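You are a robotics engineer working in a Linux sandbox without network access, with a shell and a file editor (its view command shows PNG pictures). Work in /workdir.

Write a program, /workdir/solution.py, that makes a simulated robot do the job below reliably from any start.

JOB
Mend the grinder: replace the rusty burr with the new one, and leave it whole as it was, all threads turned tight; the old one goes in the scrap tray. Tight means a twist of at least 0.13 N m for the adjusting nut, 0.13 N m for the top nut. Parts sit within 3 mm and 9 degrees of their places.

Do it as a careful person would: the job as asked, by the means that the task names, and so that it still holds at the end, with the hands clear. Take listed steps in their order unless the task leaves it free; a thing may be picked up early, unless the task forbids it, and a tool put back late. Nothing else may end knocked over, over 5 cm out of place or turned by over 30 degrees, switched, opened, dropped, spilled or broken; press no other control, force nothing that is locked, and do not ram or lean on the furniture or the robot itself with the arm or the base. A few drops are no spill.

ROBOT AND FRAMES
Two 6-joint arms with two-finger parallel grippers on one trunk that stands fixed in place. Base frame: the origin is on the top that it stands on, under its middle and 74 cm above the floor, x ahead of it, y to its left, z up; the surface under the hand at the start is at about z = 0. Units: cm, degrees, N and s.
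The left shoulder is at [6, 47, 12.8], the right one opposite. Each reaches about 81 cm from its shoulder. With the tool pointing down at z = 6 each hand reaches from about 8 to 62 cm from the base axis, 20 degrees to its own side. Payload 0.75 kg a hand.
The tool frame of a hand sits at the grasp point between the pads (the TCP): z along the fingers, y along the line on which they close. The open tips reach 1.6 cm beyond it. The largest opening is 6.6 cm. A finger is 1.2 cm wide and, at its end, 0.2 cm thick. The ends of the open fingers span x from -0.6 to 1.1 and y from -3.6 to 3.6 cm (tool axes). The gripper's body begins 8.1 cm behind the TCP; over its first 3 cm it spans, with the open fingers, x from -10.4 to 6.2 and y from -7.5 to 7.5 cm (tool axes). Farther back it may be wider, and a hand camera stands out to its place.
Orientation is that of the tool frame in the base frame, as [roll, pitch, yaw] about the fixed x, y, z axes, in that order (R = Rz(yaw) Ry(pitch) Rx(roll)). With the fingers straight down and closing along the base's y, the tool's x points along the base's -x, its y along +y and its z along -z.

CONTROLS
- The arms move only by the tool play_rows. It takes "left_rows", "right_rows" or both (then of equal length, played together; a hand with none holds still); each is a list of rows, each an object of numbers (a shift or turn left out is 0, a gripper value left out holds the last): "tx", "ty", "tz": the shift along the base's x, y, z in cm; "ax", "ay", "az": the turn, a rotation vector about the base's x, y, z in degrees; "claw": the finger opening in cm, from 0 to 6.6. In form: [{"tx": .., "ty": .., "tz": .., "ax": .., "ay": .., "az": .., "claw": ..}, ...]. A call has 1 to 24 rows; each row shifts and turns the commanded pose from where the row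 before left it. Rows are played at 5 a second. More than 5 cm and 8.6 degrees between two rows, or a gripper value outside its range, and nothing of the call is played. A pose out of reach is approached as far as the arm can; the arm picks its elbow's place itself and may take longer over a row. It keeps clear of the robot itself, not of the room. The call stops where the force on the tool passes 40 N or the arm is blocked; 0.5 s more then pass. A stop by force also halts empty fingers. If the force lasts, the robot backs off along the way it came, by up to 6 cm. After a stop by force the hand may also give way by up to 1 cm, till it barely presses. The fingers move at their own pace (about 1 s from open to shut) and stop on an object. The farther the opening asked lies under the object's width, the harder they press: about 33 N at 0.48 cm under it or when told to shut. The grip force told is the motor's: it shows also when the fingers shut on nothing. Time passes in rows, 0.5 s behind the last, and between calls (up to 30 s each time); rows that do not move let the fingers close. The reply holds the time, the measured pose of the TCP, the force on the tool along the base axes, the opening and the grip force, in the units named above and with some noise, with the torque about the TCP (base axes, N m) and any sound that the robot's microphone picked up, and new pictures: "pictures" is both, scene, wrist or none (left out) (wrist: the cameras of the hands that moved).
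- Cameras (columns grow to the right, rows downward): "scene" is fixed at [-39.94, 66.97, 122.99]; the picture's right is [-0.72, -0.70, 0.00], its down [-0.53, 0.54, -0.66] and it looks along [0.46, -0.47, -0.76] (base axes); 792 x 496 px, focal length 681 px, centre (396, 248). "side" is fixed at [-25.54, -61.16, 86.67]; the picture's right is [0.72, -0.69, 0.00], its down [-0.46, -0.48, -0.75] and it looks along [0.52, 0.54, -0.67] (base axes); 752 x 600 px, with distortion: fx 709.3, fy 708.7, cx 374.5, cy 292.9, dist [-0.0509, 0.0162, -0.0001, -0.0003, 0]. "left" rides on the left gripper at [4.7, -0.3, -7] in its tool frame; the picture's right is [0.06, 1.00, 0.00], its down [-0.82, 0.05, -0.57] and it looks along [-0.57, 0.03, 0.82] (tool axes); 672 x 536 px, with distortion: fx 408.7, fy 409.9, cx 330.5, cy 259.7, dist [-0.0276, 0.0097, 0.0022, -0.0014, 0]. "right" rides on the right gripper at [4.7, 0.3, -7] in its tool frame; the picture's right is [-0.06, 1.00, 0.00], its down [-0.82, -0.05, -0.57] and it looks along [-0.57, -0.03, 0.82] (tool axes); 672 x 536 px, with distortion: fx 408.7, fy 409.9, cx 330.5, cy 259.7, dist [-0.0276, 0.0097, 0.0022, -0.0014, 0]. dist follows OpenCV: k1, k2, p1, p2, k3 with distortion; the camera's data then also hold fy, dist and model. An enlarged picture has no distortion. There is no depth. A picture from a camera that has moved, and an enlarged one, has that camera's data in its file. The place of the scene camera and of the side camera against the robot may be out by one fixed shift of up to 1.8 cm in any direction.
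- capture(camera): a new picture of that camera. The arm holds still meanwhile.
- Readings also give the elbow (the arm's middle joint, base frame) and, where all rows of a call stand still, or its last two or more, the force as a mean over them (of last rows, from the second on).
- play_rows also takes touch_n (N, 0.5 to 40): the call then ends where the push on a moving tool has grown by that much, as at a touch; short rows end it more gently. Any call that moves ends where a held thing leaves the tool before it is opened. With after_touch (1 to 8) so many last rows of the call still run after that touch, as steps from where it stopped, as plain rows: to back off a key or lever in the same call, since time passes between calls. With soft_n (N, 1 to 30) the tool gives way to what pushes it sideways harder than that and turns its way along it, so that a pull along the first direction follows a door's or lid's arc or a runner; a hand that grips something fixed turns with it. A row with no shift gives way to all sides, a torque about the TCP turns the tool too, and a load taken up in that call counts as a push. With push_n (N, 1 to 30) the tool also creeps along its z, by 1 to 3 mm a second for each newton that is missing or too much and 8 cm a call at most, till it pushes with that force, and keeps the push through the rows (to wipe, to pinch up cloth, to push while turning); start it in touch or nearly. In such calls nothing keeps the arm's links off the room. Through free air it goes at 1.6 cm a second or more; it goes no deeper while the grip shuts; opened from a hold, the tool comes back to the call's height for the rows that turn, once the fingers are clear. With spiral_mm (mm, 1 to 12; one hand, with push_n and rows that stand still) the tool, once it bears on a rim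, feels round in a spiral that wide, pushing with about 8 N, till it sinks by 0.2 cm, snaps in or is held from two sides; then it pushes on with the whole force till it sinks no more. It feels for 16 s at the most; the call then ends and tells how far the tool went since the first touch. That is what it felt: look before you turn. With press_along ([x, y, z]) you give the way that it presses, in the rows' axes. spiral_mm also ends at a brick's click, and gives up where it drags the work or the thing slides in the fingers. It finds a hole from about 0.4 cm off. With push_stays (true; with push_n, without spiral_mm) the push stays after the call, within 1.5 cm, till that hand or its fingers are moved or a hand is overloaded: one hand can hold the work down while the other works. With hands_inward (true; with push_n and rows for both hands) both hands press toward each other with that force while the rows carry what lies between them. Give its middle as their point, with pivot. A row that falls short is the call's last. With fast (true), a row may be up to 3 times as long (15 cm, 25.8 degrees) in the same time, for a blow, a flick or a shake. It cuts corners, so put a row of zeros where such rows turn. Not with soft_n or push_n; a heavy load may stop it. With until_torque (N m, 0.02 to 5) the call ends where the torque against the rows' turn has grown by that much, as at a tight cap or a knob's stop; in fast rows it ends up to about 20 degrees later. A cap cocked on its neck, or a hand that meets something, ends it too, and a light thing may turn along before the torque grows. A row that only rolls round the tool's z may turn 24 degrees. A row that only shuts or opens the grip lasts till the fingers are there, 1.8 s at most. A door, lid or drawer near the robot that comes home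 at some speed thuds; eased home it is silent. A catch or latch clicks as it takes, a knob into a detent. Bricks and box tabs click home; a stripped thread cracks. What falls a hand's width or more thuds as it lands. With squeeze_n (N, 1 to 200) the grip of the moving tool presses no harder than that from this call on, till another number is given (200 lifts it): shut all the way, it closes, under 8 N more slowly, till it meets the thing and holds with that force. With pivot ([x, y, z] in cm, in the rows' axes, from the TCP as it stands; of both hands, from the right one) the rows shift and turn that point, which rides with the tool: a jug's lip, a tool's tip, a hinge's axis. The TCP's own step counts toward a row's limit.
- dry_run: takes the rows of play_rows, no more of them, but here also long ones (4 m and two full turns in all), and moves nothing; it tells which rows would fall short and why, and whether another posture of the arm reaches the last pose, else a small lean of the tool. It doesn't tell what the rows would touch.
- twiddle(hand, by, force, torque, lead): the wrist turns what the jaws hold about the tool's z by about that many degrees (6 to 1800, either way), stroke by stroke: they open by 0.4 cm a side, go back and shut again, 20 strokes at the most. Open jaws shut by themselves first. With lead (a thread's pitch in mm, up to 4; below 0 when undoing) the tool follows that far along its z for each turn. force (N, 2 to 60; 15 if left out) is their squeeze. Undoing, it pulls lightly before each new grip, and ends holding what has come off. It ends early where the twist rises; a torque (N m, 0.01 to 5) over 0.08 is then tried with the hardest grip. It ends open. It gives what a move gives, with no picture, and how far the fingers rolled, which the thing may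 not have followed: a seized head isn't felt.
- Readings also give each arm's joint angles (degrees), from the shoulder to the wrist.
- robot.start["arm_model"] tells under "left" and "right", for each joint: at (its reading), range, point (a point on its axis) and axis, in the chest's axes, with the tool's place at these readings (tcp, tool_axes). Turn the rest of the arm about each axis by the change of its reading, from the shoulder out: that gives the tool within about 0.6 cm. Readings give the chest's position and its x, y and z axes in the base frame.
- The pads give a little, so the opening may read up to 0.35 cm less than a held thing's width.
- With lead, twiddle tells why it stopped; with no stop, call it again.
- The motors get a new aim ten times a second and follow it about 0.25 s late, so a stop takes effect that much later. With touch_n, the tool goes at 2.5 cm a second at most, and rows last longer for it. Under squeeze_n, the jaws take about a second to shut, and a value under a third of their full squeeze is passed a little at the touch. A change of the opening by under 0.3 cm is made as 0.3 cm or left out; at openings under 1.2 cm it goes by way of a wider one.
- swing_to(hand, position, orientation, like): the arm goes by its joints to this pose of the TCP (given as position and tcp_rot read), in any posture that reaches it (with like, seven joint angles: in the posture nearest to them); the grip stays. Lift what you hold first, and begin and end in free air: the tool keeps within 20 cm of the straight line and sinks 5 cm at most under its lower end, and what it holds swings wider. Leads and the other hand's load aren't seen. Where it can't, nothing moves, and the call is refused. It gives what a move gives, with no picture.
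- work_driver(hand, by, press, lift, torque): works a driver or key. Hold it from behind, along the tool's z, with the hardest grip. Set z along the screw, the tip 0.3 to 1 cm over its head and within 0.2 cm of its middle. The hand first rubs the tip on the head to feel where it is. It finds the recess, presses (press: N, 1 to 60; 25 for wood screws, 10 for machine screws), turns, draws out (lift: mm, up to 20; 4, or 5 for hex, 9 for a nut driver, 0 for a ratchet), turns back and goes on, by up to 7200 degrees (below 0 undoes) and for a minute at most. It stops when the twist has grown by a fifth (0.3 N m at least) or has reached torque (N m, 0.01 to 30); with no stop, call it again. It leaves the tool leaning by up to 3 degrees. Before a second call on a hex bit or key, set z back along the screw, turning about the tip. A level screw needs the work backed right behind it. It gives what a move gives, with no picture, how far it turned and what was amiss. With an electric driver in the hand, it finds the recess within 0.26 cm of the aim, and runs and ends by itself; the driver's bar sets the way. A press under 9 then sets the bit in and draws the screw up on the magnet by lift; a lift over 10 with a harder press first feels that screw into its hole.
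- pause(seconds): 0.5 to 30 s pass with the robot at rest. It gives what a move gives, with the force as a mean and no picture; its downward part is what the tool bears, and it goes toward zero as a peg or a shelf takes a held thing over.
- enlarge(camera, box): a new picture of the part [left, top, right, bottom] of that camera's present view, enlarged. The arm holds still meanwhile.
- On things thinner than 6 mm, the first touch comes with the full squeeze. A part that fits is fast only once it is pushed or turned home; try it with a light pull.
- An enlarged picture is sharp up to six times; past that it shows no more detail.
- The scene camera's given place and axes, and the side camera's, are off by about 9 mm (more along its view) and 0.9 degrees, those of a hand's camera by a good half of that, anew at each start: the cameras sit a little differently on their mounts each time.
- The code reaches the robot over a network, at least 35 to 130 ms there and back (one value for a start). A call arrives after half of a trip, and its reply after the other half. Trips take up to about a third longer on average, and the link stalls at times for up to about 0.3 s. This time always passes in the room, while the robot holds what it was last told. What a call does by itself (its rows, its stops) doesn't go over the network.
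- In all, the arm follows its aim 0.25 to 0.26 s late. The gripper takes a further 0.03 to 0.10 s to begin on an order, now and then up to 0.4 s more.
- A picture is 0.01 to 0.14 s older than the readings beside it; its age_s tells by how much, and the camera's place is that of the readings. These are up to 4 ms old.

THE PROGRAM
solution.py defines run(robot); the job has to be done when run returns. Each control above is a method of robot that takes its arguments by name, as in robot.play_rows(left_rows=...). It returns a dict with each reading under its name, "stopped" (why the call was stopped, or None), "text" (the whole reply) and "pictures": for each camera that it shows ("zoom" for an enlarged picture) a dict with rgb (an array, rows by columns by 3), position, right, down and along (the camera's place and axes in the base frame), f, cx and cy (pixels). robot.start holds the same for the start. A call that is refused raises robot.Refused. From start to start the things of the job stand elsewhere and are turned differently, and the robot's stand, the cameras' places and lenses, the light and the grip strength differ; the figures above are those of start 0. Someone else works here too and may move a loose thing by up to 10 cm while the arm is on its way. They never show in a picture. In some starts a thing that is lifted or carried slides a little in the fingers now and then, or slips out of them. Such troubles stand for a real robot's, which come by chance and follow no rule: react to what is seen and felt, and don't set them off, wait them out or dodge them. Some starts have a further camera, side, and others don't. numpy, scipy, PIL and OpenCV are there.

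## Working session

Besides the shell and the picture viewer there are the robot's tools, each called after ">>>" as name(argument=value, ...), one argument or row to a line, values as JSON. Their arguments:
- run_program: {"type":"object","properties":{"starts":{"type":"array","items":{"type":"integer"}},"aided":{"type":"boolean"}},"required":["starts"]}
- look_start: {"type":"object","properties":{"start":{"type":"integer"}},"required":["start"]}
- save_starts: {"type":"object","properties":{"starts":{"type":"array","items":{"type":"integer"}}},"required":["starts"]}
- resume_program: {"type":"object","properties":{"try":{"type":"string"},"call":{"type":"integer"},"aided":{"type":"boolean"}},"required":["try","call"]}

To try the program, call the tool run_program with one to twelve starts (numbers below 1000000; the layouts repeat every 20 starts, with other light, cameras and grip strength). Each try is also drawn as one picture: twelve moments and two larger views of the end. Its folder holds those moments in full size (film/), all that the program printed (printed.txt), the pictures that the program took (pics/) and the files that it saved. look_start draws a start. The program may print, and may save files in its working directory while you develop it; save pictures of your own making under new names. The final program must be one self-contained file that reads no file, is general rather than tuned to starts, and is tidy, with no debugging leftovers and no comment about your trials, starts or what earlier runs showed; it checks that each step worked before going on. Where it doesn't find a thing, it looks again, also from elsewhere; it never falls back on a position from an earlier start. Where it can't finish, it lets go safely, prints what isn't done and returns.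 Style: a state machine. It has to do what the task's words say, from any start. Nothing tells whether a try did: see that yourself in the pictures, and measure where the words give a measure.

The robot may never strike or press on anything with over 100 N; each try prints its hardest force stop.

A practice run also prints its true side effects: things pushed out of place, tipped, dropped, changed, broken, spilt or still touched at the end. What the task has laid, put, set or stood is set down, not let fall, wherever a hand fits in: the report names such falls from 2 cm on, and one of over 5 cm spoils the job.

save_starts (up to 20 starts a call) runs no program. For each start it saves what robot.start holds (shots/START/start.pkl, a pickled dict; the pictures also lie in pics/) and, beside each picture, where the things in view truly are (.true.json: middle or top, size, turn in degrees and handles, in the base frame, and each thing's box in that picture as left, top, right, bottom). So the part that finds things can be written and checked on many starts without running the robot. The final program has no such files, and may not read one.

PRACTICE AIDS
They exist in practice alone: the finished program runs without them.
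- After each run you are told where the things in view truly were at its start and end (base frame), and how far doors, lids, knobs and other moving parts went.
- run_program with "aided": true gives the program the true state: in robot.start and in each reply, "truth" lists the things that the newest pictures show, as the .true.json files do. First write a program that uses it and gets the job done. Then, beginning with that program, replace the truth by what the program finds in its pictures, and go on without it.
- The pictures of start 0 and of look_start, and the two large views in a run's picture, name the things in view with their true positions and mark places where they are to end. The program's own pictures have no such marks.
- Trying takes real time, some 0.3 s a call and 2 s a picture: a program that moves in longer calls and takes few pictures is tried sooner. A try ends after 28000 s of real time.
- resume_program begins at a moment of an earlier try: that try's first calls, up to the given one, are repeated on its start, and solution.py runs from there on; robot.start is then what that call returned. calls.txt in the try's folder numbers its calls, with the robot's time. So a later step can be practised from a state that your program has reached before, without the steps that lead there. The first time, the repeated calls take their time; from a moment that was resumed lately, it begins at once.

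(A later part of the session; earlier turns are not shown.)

View /workdir/v/sc0.jpg

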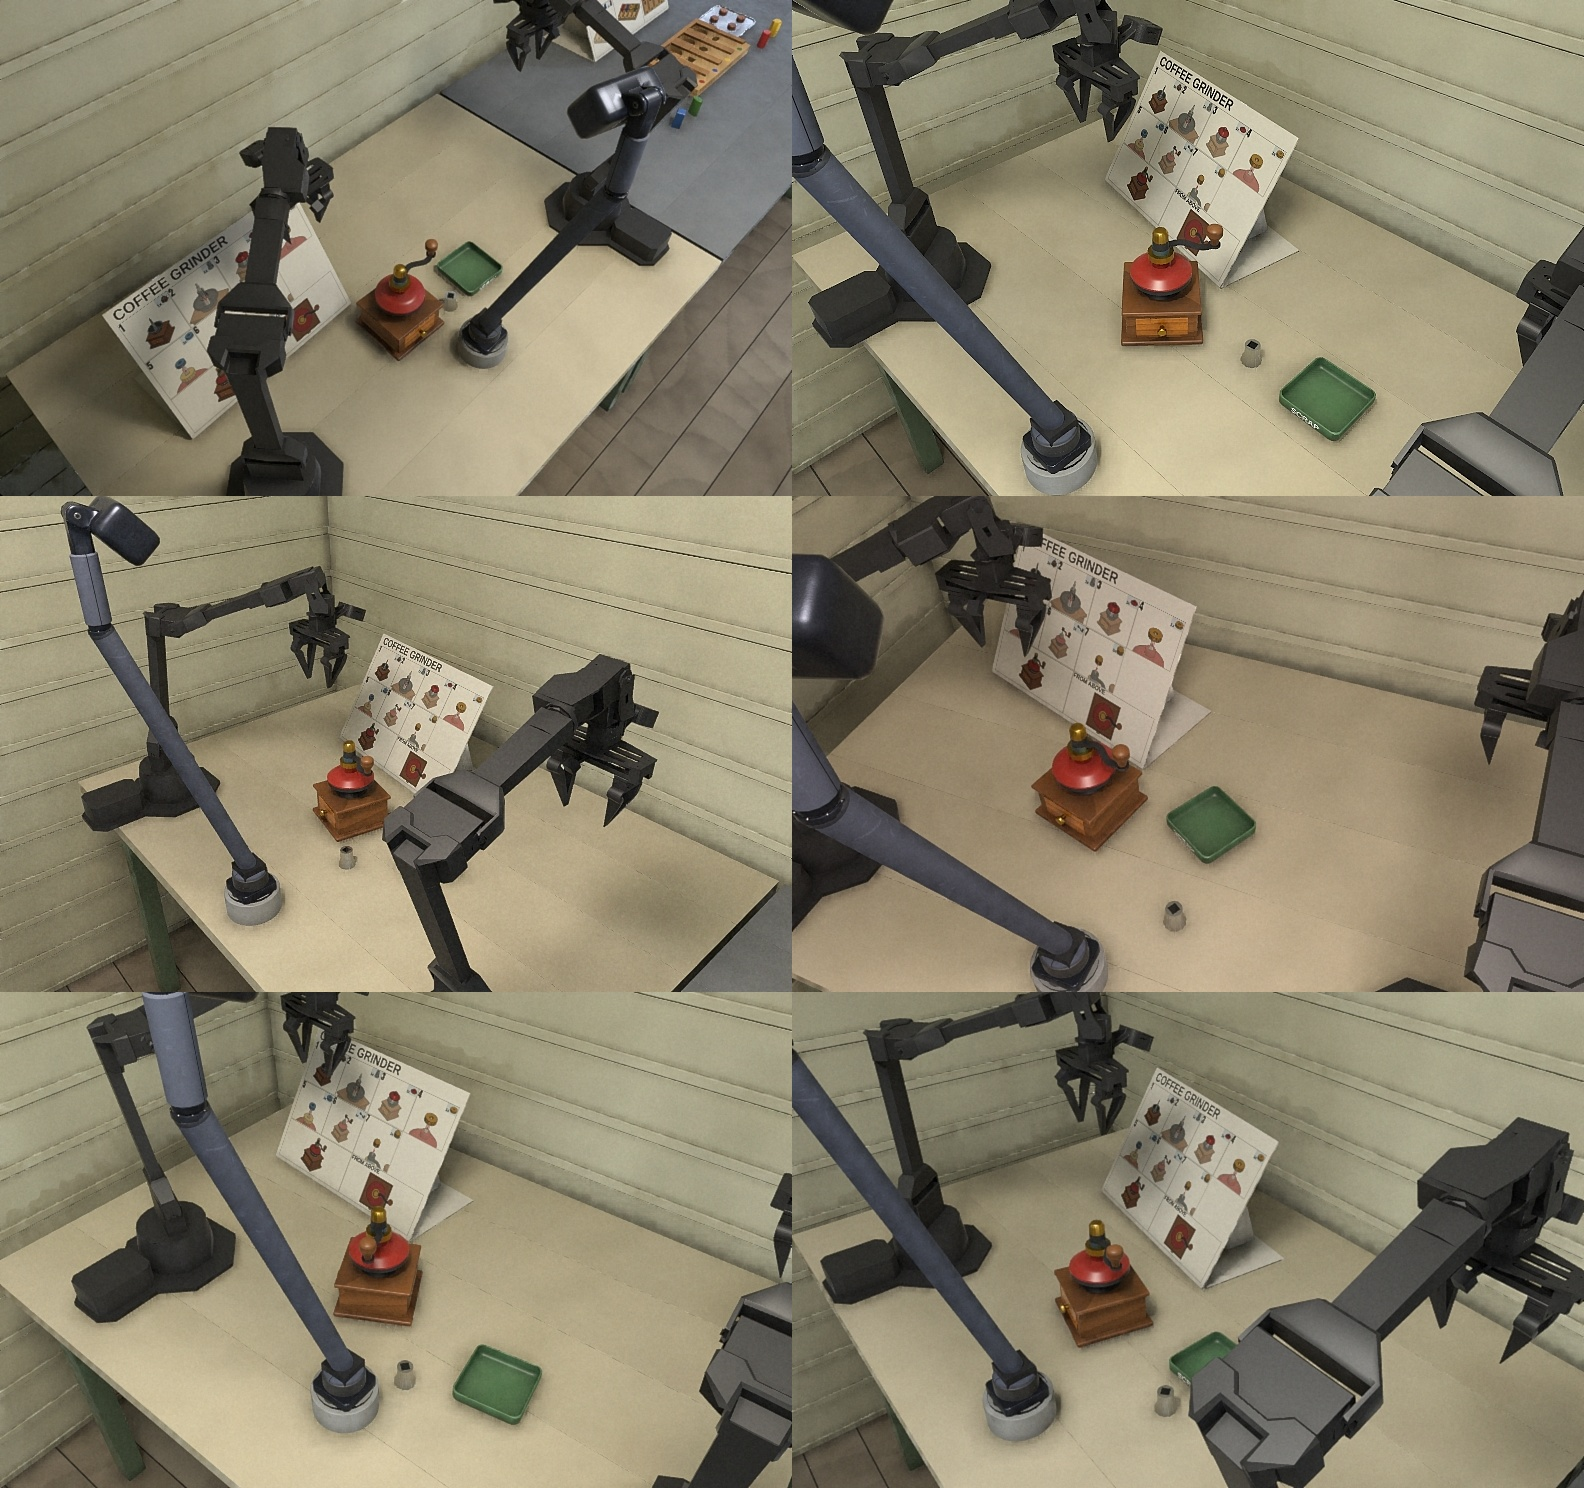

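View /workdir/v/sc6.jpg

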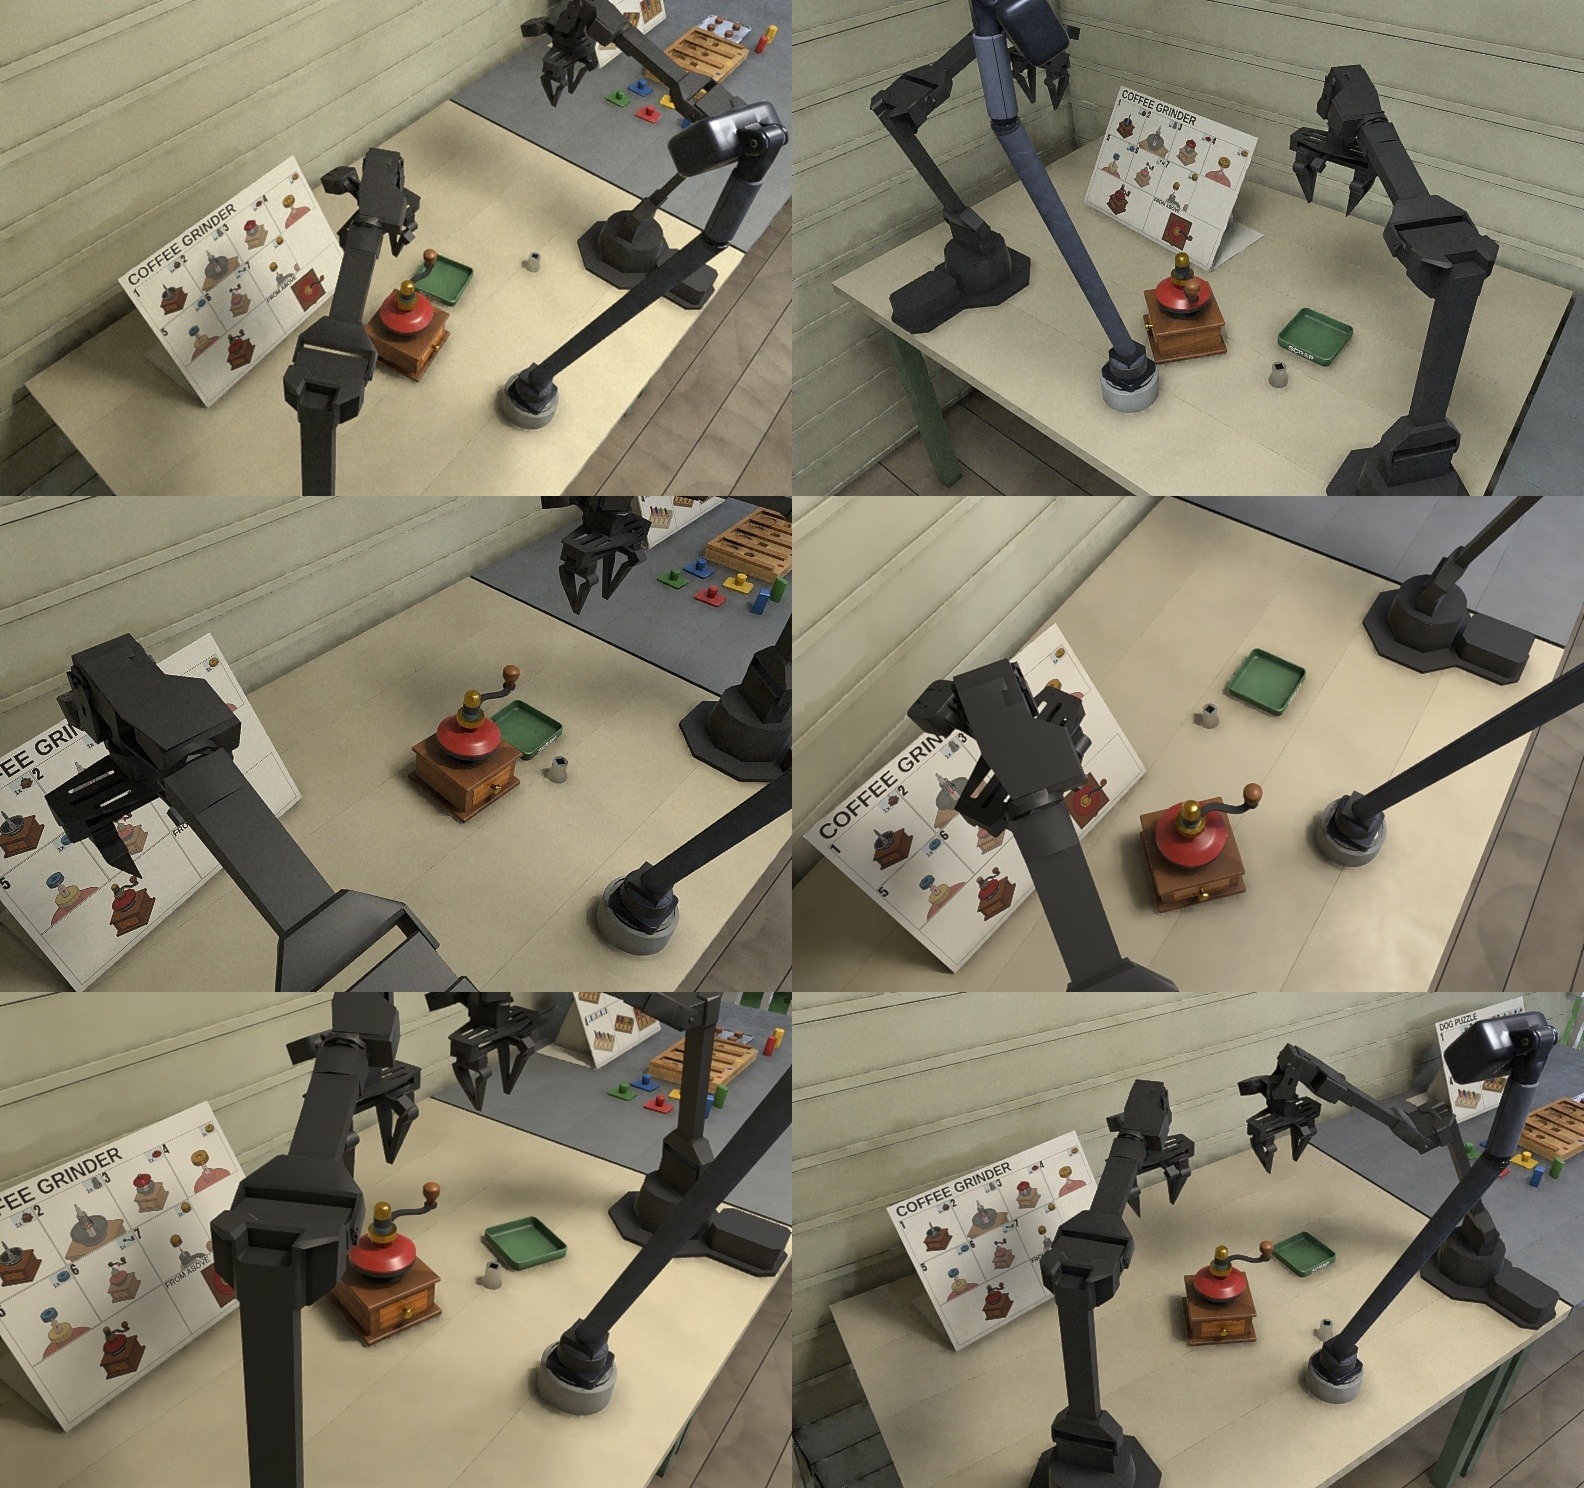

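View /workdir/v/sc12.jpg

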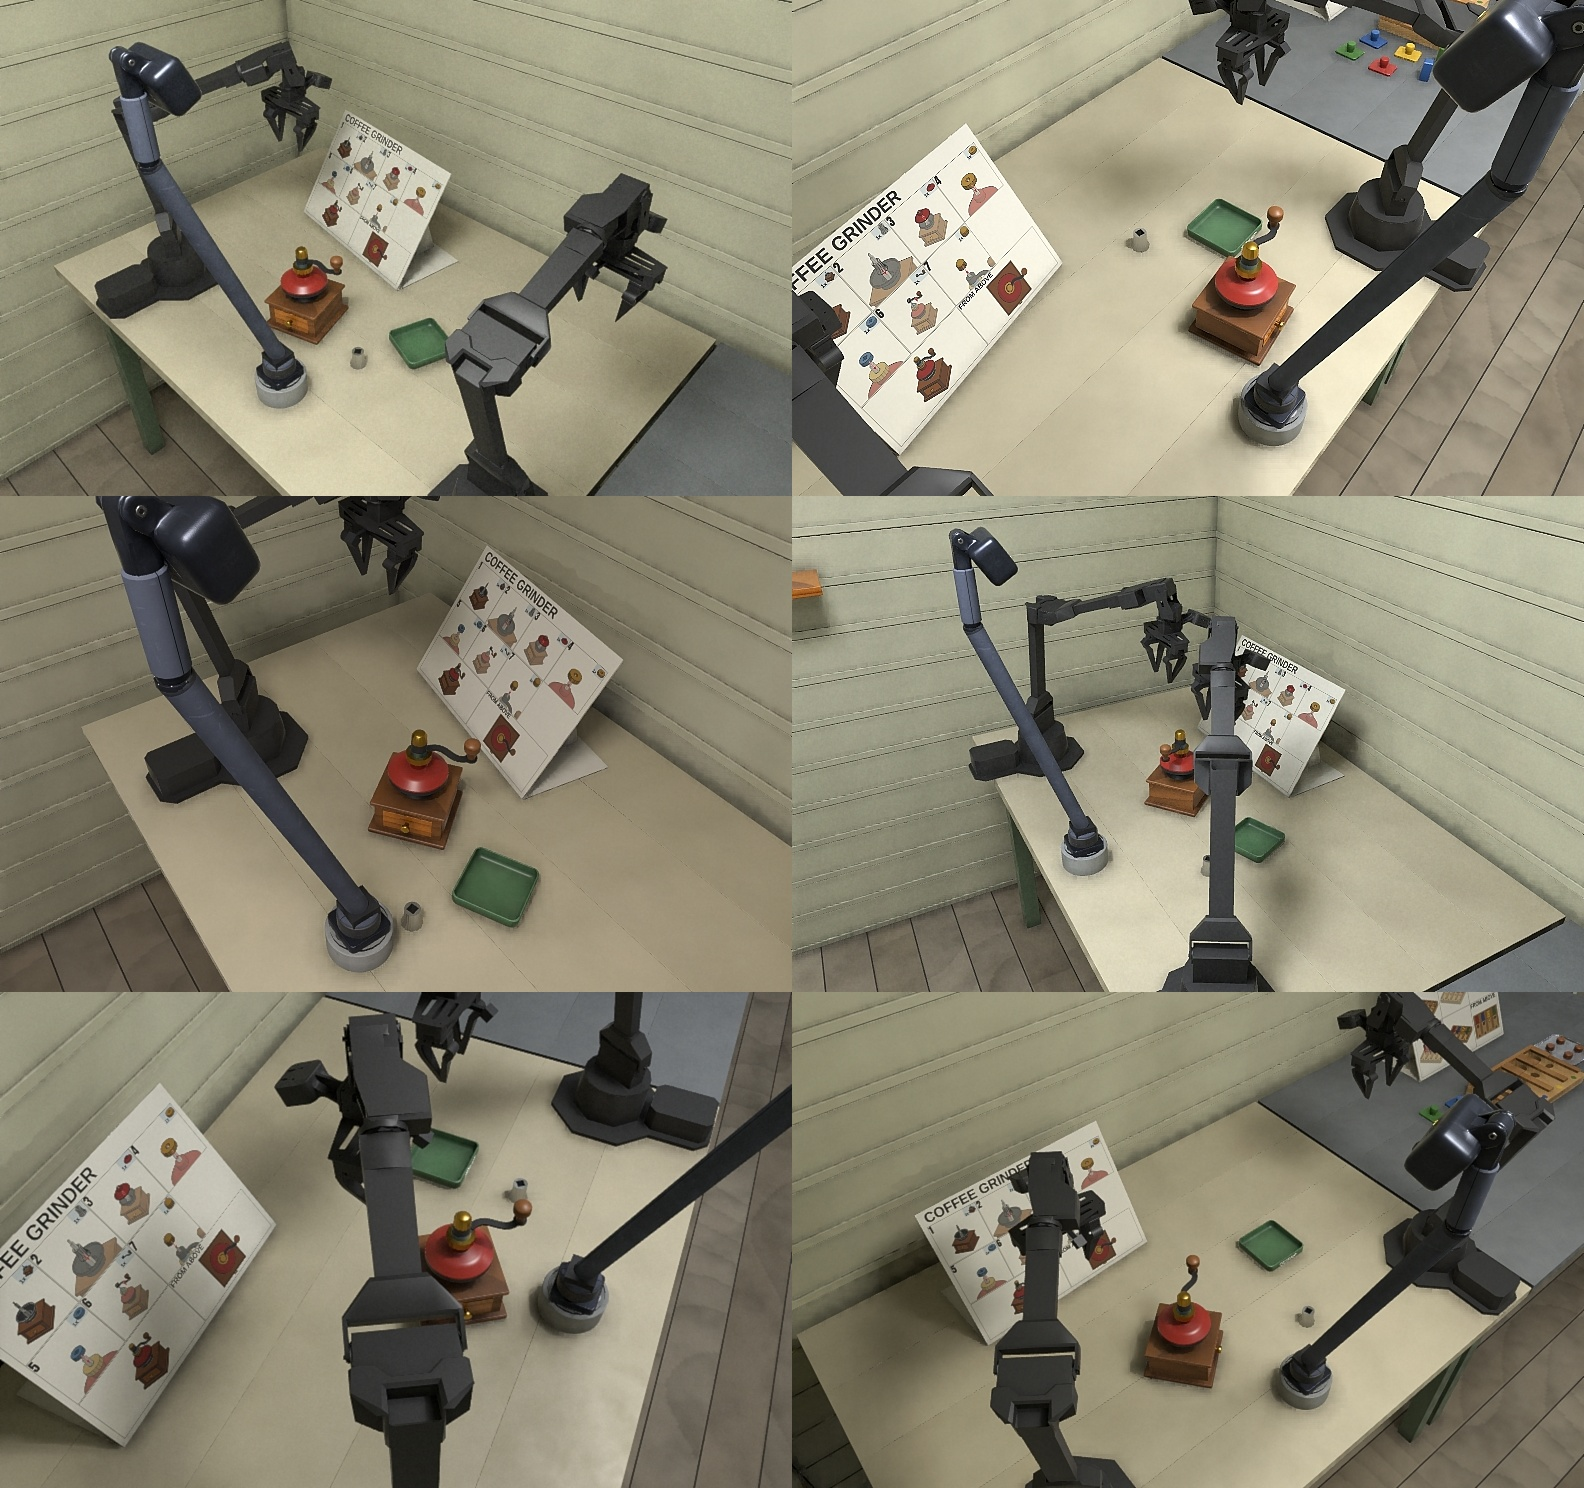

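```bash
cd /workdir; cat > solution.py <<'E'
import numpy as np, cv2
def sv(n,r,c='zoom'):
    cv2.imwrite(n+'.png', r['pictures'][c]['rgb'][:,:,::-1])
def run(robot):
    T={t['name']:t for t in robot.start['truth']} if isinstance(robot.start['truth'],list) else robot.start['truth']
    print(robot.start['truth'])
    print([m for m in dir(robot) if not m.startswith('_')])
    r=robot.enlarge(camera='scene',box=[0,120,280,460]); sv('z0',r); print(r['text']); print({k:v for k,v in r['pictures']['zoom'].items() if k!='rgb'}, r['pictures']['zoom']['rgb'].shape)
    r=robot.enlarge(camera='scene',box=[0,200,150,350]); sv('z1',r)
    r=robot.enlarge(camera='scene',box=[100,130,250,280]); sv('z2',r)
    r=robot.enlarge(camera='scene',box=[40,280,190,430]); sv('z3',r)
    r=robot.enlarge(camera='scene',box=[380,200,520,370]); sv('z4',r)
    r=robot.enlarge(camera='scene',box=[310,210,380,270]); sv('z5',r)
E
```

```text
(no output)
```

>>> run_program(
  starts=[13],
  aided=true,
)

```text
start 13: the program ran to its end; ended at 1 s after 6 calls; force stops 0; side effects: none; picture: runs/002_start13/film.png
truly, at the start (base frame, cm): grinder middle [13.7, -11.7, 9.3], turned -82.0 degrees; burr middle [39.1, -13.9, 1.8], turned 168.0 degrees; hopper cover middle [14.0, -11.7, 12.2], turned -82.0 degrees; locking collar middle [14.0, -11.7, 15.5], turned -82.0 degrees; grinder crank middle [14.6, -15.9, 17.9], turned -82.0 degrees; adjusting nut middle [14.0, -11.7, 14.6], turned -82.0 degrees; top nut middle [14.0, -11.7, 18.4], turned -82.0 degrees; boxmill scrap top [29.1, -27.0, 0.4], turned -88.0 degrees; scrap tray middle [29.1, -27.0, 1.1], turned -88.0 degrees; leaflet middle [51.7, 21.3, 13.3], turned -78.0 degrees
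truly, at the end (base frame, cm): grinder middle [13.7, -11.7, 9.3], turned -82.0 degrees; burr middle [39.1, -13.9, 1.8], turned 168.0 degrees; hopper cover middle [14.0, -11.7, 12.2], turned -82.0 degrees; locking collar middle [14.0, -11.7, 15.5], turned -82.0 degrees; grinder crank middle [14.6, -15.9, 17.9], turned -82.0 degrees; adjusting nut middle [14.0, -11.7, 14.6], turned -82.0 degrees; top nut middle [14.0, -11.7, 18.4], turned -82.0 degrees; boxmill scrap top [29.1, -27.0, 0.4], turned -88.0 degrees; scrap tray middle [29.1, -27.0, 1.1], turned -88.0 degrees; leaflet middle [51.7, 21.3, 13.3], turned -78.0 degrees
[{'name': 'grinder', 'centre': [13.7, -11.7, 9.3], 'size': [13.6, 14.2, 18.6], 'yaw': -82.0, 'tilt': 0, 'foot_top_z': [0.0, 18.6]}, {'name': 'burr', 'centre': [39.1, -13.9, 1.8], 'size': [3.5, 3.5, 3.6], 'yaw': 168.0, 'tilt': 0, 'foot_top_z': [0.0, 3.6]}, {'name': 'hopper cover', 'centre': [14.0, -11.7, 12.2], 'size': [10.0, 10.0, 3.7], 'yaw': -82.0, 'tilt': 0, 'foot_top_z': [10.3, 14.0]}, {'name': 'locking collar', 'centre': [14.0, -11.7, 15.5], 'size': [2.8, 2.8, 0.9], 'yaw': -82.0, 'tilt': 0, 'foot_top_z': [15.1, 16.0]}, {'name': 'grinder crank', 'centre': [14.6, -15.9, 17.9], 'size': [11.1, 2.6, 3.9], 'yaw': -82.0, 'tilt': 0, 'foot_top_z': [16.0, 19.9]}, {'name': 'adjusting nut', 'centre': [14.0, -11.7, 14.6], 'size': [4.2, 4.2, 1.1], 'yaw': -82.0, 'tilt': 0, 'foot_top_z': [14.0, 15.1]}, {'name': 'top nut', 'centre': [14.0, -11.7, 18.4], 'size': [2.5, 2.5, 2.0], 'yaw': -82.0, 'tilt': 0, 'foot_top_z': [17.4, 19.4]}, {'name': 'boxmill scrap', 'top': [29.1, -27.0, 0.4], 'size': [10.4, 10.4], 'yaw': -88.0}, {'name': 'scrap tray', 'centre': [29.1, -27.0, 1.1], 'size': [11.0, 11.0, 2.2], 'yaw': -88.0, 'tilt': 0, 'foot_top_z': [0.0, 2.2]}, {'name':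 'leaflet', 'centre': [51.7, 21.3, 13.3], 'size': [42.0, 19.3, 26.5], 'yaw': -78.0, 'tilt': 0, 'foot_top_z': [0.0, 26.5]}]
['Refused', 'start']
1.46 times; it has an f, cx and cy of its own
{'position': array([-20.72,  48.83,  94.72]), 'right': array([-0.7787, -0.6274,  0.    ]), 'down': array([-0.4649,  0.5771, -0.6714]), 'along': array([ 0.4212, -0.5228, -0.7411]), 'f': 994.0, 'cx': 577.7, 'cy': 186.7, 'age_s': 0.016} (496, 792, 3)
```

```bash
cd /workdir; ls -R runs/002_start13; cat runs/002_start13/calls.txt; cd runs/002_start13; python3 -c "
import cv2,numpy as np
ims=[cv2.imread(f'z{i}.png') for i in range(6)]
cv2.imwrite('/workdir/v/a.jpg',np.vstack([np.hstack(ims[j:j+2]) for j in (0,2,4)]))
"
```

```text
runs/002_start13:
calls.txt
film
film.png
pics
printed.txt
solution.py
z0.png
z1.png
z2.png
z3.png
z4.png
z5.png

runs/002_start13/film:
00_0s.png
01_0s.png
02_0s.png
03_0s.png
04_0s.png
05_0s.png
06_1s.png
07_1s.png
08_1s.png
09_1s.png
10_1s.png
11_1s.png

runs/002_start13/pics:
000_left.json
000_left.png
000_right.json
000_right.png
000_scene.json
000_scene.png
000_side.json
000_side.png
001_zoom.json
001_zoom.png
002_zoom.json
002_zoom.png
003_zoom.json
003_zoom.png
004_zoom.json
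004_zoom.png
005_zoom.json
005_zoom.png
006_zoom.json
006_zoom.png
1 0.1 s enlarge
2 0.2 s enlarge
3 0.3 s enlarge
4 0.4 s enlarge
5 0.6 s enlarge
6 0.7 s enlarge
```

View /workdir/v/a.jpg

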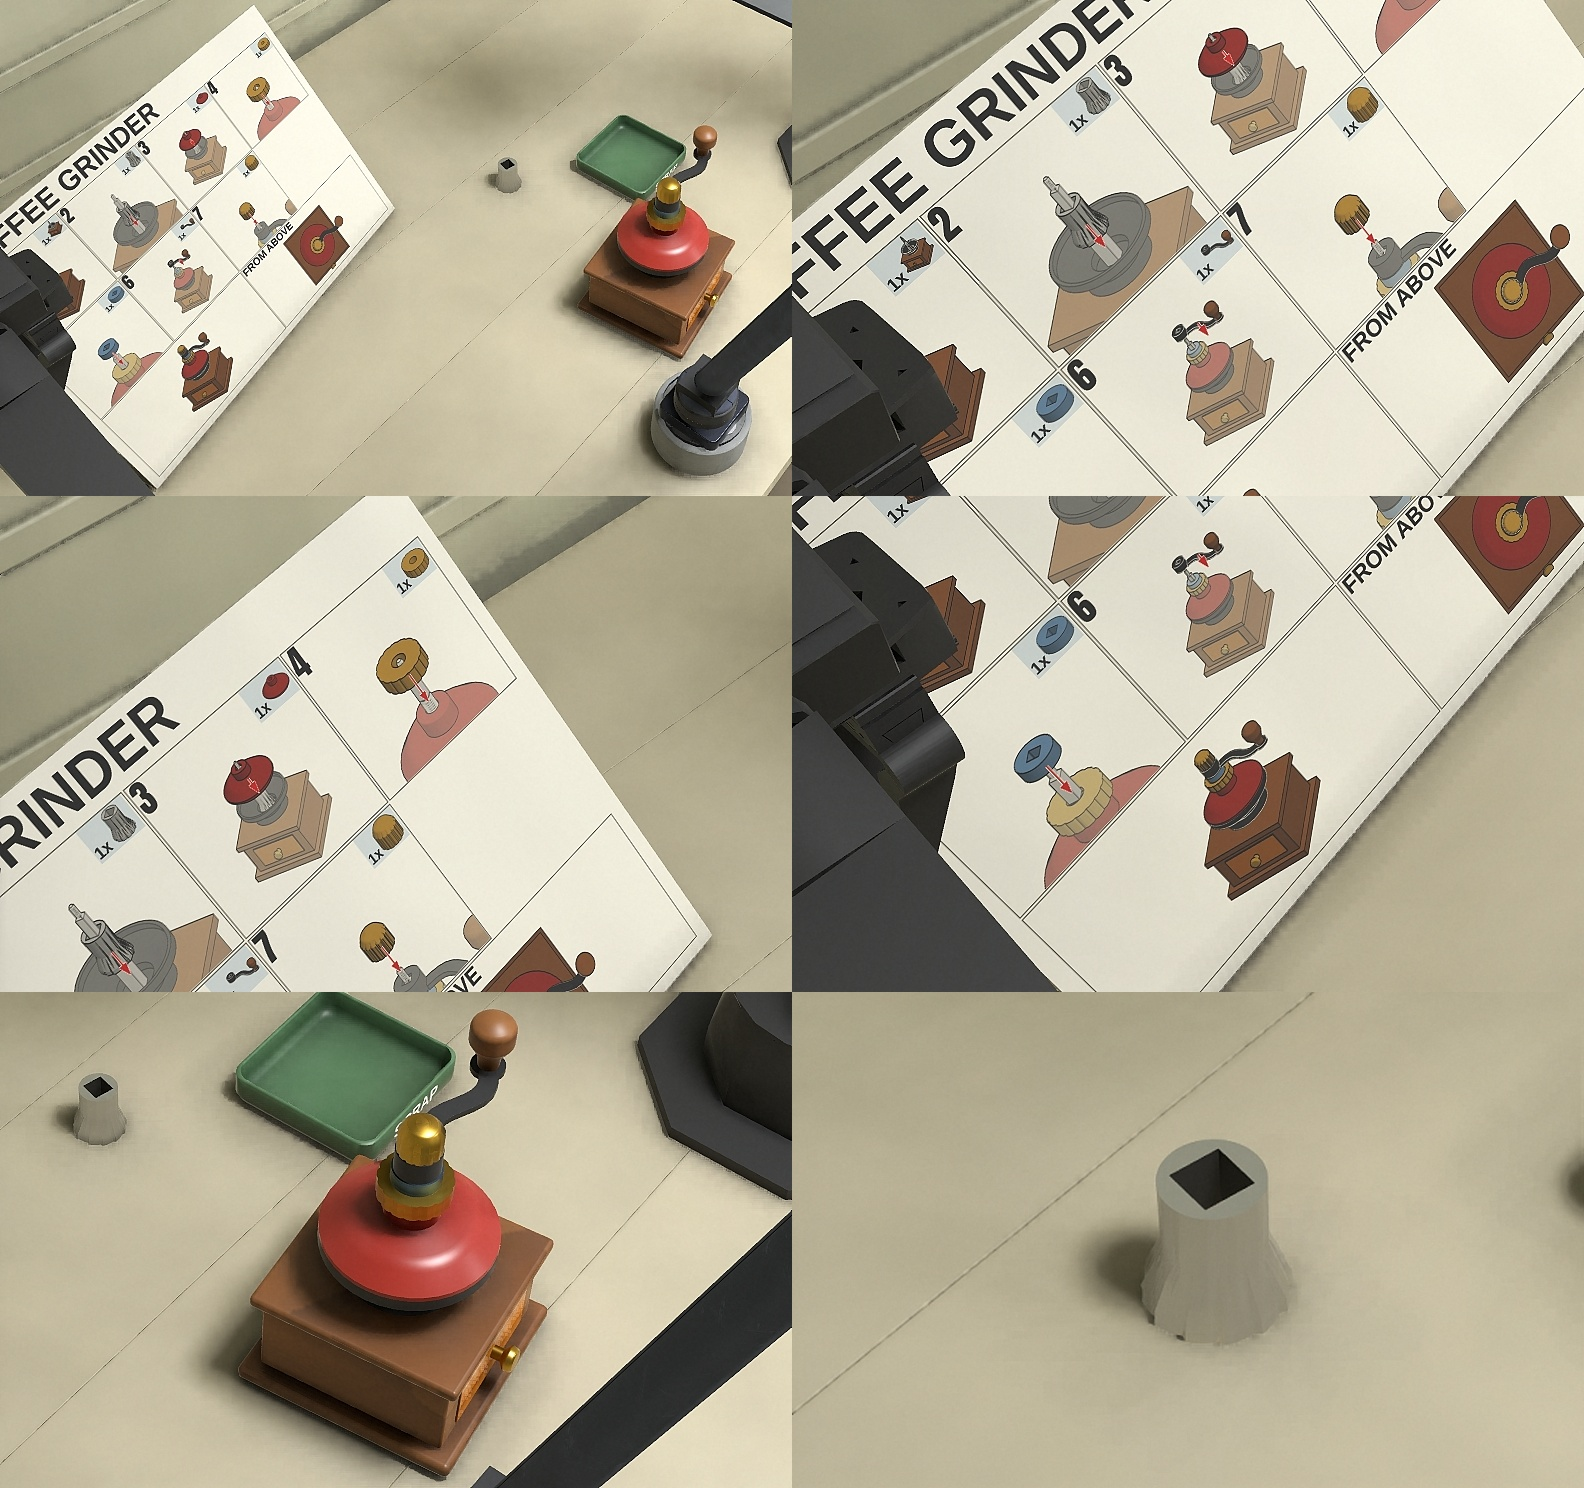

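```bash
cd /workdir; df -h . | tail -1; mkdir -p dev; cat > dev/rec.py <<'E'
import pickle as _pk, time as _time
class Rec:
    """dev wrapper: logs every call and reply"""
    def __init__(s, robot):
        s._r=robot; s.Refused=robot.Refused; s.start=robot.start; s.log=[]; s.n=0
        s._add('start',{},robot.start)
    def _add(s,name,kw,r):
        q={k:v for k,v in r.items() if k!='pictures'}
        q['pictures']={c:{k:v for k,v in p.items() if k!='rgb'} for c,p in (r.get('pictures') or {}).items()}
        s.log.append((s.n,name,kw,q))
        with open('log.pkl','ab') as f: _pk.dump(s.log[-1],f)
    def __getattr__(s,name):
        f=getattr(s._r,name)
        def g(**kw):
            s.n+=1
            r=f(**kw); s._add(name,kw,r); return r
        return g
E
cat > dev/base0.py <<'E'
import numpy as np, cv2
from scipy.spatial.transform import Rotation as Rot
np.set_printoptions(precision=2,suppress=True,linewidth=170)
def down(yaw):
    return Rot.from_euler('z',yaw,degrees=True).as_matrix()@np.diag([-1.,1,-1])
class Arm:
    def __init__(s,robot,side):
        s.robot=robot; s.side=side; s.up(robot.start)
    def up(s,r):
        s.r=r
        s.p=np.array(r[s.side+'_position']); s.R=Rot.from_euler('xyz',r[s.side+'_tcp_rot'],degrees=True).as_matrix()
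        s.F=np.array(r[s.side+'_wrist_force']); s.M=np.array(r[s.side+'_moment']); s.w=r[s.side+'_opening']; s.g=r[s.side+'_grip_force']; s.q=np.array(r[s.side+'_joint angles'])
        return r
    def rows(s,rows,**kw):
        return s.up(s.robot.play_rows(**{s.side+'_rows':rows},**kw))
    def rel(s,d=(0,0,0),a=(0,0,0),step=2.5,astep=8,n=None,claw=None,still=0,**kw):
        d=np.array(d,float);a=np.array(a,float)
        n=n or int(max(1,np.ceil(np.linalg.norm(d)/step),np.ceil(np.linalg.norm(a)/astep)))
        row=dict(zip(['tx','ty','tz','ax','ay','az'],map(float,np.r_[d,a]/n)))
        if claw is not None: row['claw']=claw
        rows=[row]*n+[{}]*still
        while rows:
            r=s.rows(rows[:24],**kw); rows=rows[24:]
            if r['stopped']: break
        return r
    def to(s,p,R=None,**kw):
        a=np.zeros(3) if R is None else Rot.from_matrix(R@s.R.T).as_rotvec(degrees=True)
        return s.rel(np.array(p)-s.p,a,**kw)
    def show(s,t=''):
        print(t,'t',s.r['time'],'p',s.p,'rot',np.array(s.r[s.side+'_tcp_rot']),'F',s.F,'M',s.M,'w',s.w,s.g,'q',s.q,s.r['stopped'] or '')
def truth(r): return {t['name']:t for t in r.get('truth',[])}
E
cat > dev/e1.py <<'E'
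def run(robot):
    robot=Rec(robot)
    T=truth(robot.start); c=np.array(T['top nut']['centre'])
    A=Arm(robot,'left'); A.show()
    yaw=np.degrees(np.arctan2(c[1]-47,c[0]-6))
    R=down(yaw)
    r=A.to([c[0],c[1],28],R); A.show('to'); print(r['text']); print(list(r))
    for i in range(3):
        A.to([c[0],c[1],28],R); A.show('to')
    robot.capture(camera='left')
    for k in ['tx','ty','tz']:
        for sgn in (1,-1):
            for i in range(6):
                A.rows([{k:0.1*sgn}]); A.show(k+str(sgn))
    A.up(robot.pause(seconds=2)); A.show('pause')
    for z in (28,24,21):
        A.to([c[0],c[1],z],R); A.to([c[0],c[1],z],R); A.show('z')
        r=robot.capture(camera='left')
    print(r['text'])
    A.to([c[0],c[1],26],R)
    for i in range(4):
        A.rel(a=(0,0,45)); A.show('yaw'); robot.capture(camera='left')
    A.rel(a=(0,0,-180))
    for i in range(3):
        A.rel(a=(0,0,-45)); A.show('yaw'); robot.capture(camera='left')
    robot.capture(camera='scene')
E
cat dev/rec.py dev/base0.py dev/e1.py > solution.py
```

```text
/dev/vda        252G  1.5G   80G   2% /
```

>>> run_program(
  starts=[3],
  aided=true,
)

```text
start 3: the program ran to its end; ended at 60 s after 68 calls; force stops 0; side effects: none; picture: runs/003_start3/film.png
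truly, at the start (base frame, cm): grinder middle [27.2, 11.2, 9.3], turned -105.0 degrees; burr middle [12.9, -10.0, 1.8], turned -121.0 degrees; hopper cover middle [27.5, 11.1, 12.2], turned -105.0 degrees; locking collar middle [27.5, 11.1, 15.5], turned -105.0 degrees; grinder crank middle [26.4, 7.0, 17.9], turned -105.0 degrees; adjusting nut middle [27.5, 11.1, 14.6], turned -105.0 degrees; top nut middle [27.5, 11.1, 18.4], turned -105.0 degrees; boxmill scrap top [30.6, -9.0, 0.4], turned -120.0 degrees; leaflet middle [53.7, 23.5, 13.3], turned -108.0 degrees; scrap tray middle [30.6, -9.0, 1.1], turned -120.0 degrees
truly, at the end (base frame, cm): grinder middle [27.2, 11.2, 9.3], turned -105.0 degrees; burr middle [12.9, -10.0, 1.8], turned -121.0 degrees; hopper cover middle [27.5, 11.1, 12.2], turned -105.0 degrees; locking collar middle [27.5, 11.1, 15.5], turned -105.0 degrees; grinder crank middle [26.4, 7.0, 17.9], turned -105.0 degrees; adjusting nut middle [27.5, 11.1, 14.6], turned -105.0 degrees; top nut middle [27.5, 11.1, 18.4], turned -105.0 degrees; boxmill scrap top [30.6, -9.0, 0.4], turned -120.0 degrees; leaflet middle [53.7, 23.5, 13.3], turned -108.0 degrees; scrap tray middle [30.6, -9.0, 1.1], turned -120.0 degrees
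.2 105.1   0.2] 
tz-1 t 29.6 p [27.38 10.88 28.62] rot [179.8   0.6 120.8] F [ 0.3 -0.6  2.4] M [0.1  0.09 0.01] w 6.6 0.1 q [ 59.5  13.7   0.   60.7  -0.2 105.    0.2] 
tz-1 t 30.4 p [27.42 10.83 28.56] rot [179.8   0.7 120.8] F [ 0.7 -1.9  2.2] M [ 0.11  0.09 -0.01] w 6.6 0.1 q [ 59.5  13.7   0.   60.9  -0.2 104.8   0.2] 
tz-1 t 31.2 p [27.4  10.87 28.33] rot [179.8   0.4 120.8] F [ 1.7 -2.3  2.4] M [0.1  0.15 0.  ] w 6.6 0.0 q [ 59.5  13.7   0.   61.3  -0.2 104.6   0.2] 
tz-1 t 32.0 p [27.41 10.85 28.08] rot [179.8   0.3 120.8] F [ 1.1 -3.2  1.6] M [0.13 0.1  0.  ] w 6.6 0.0 q [ 59.5  13.7   0.   61.8  -0.2 104.3   0.2] 
tz-1 t 32.8 p [27.41 10.85 28.08] rot [179.8   0.3 120.8] F [ 1.6 -2.6  1.8] M [ 0.11  0.09 -0.04] w 6.6 0.1 q [ 59.5  13.7   0.   61.8  -0.2 104.3   0.2] 
pause t 35.3 p [27.41 10.85 28.08] rot [179.8   0.3 120.8] F [ 1.7 -2.8  2.1] M [ 0.09  0.08 -0.01] w 6.6 0.1 q [ 59.5  13.7   0.   61.8  -0.2 104.3   0.2] 
z t 36.9 p [27.62 11.08 27.76] rot [179.8  -0.2 120.8] F [ 1.2 -2.3  1.5] M [ 0.01 -0.02  0.03] w 6.6 0.0 q [ 59.1  13.7   0.   62.5  -0.2 104.1  -0.2] 
z t 38.8 p [27.51 11.12 23.87] rot [-179.7   -0.1  121.2] F [ 2.6 -5.5  0.8] M [0.12 0.14 0.02] w 6.6 0.0 q [58.9 11.9  0.  72.5  0.3 95.8  0. ] 
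z t 40.7 p [27.52 11.14 21.09] rot [179.9   0.4 120.9] F [ 1.6 -3.5  1.6] M [ 0.05  0.1  -0.05] w 6.6 0.1 q [59.1 11.2  0.  78.8 -0.1 89.6  0. ] 
taken
yaw t 43.5 p [27.37 11.2  26.25] rot [179.    0.8 165.8] F [-2.1  4.8 -3.6] M [-0.12 -0.05 -0.04] w 6.6 0.0 q [ 59.8  12.3   0.   67.4  -1.3 100.5  45.3] 
yaw t 45.4 p [27.3  11.21 26.29] rot [ 178.7    1.5 -149.6] F [-2.6  4.4 -3. ] M [-0.08 -0.09  0.02] w 6.6 0.0 q [ 60.   13.1   0.   66.2  -1.5 102.   90. ] 
yaw t 47.2 p [27.19 11.16 26.25] rot [ 179.1    2.1 -104.6] F [-1.7  3.7 -3. ] M [-0.04 -0.04  0.02] w 6.6 0.1 q [ 59.8  13.8   0.   65.2  -0.8 103.1 135. ] 
yaw t 49.1 p [27.45 11.3  26.24] rot [179.8   2.6 -64.5] F [-1.   0.8 -0.4] M [ 0.06  0.   -0.03] w 6.6 0.0 q [ 59.   14.1   0.   64.8   0.  103.6 174.4] 
yaw t 56.1 p [27.61 11.04 25.68] rot [-179.2    0.5   71.6] F [ 0.4 -1.2 -0.7] M [-0.12 -0.04 -0.01] w 6.6 0.1 q [ 58.6  12.8   0.   67.8   0.8  99.7 -49.7] 
yaw t 58.0 p [27.46 11.26 26.24] rot [-179.3    1.3   26.4] F [-3.3  4.  -3.3] M [-0.1  -0.08  0.02] w 6.6 0.1 q [ 58.4  12.8   0.   66.7   1.2 101.3 -95. ] 
yaw t 59.9 p [27.47 11.28 26.22] rot [180.    2.  -18.4] F [-2.8  3.9 -2.2] M [-0.12 -0.03  0.01] w 6.6 0.2 q [  58.4   13.4    0.    65.9    1.3  102.2 -139.8]
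```

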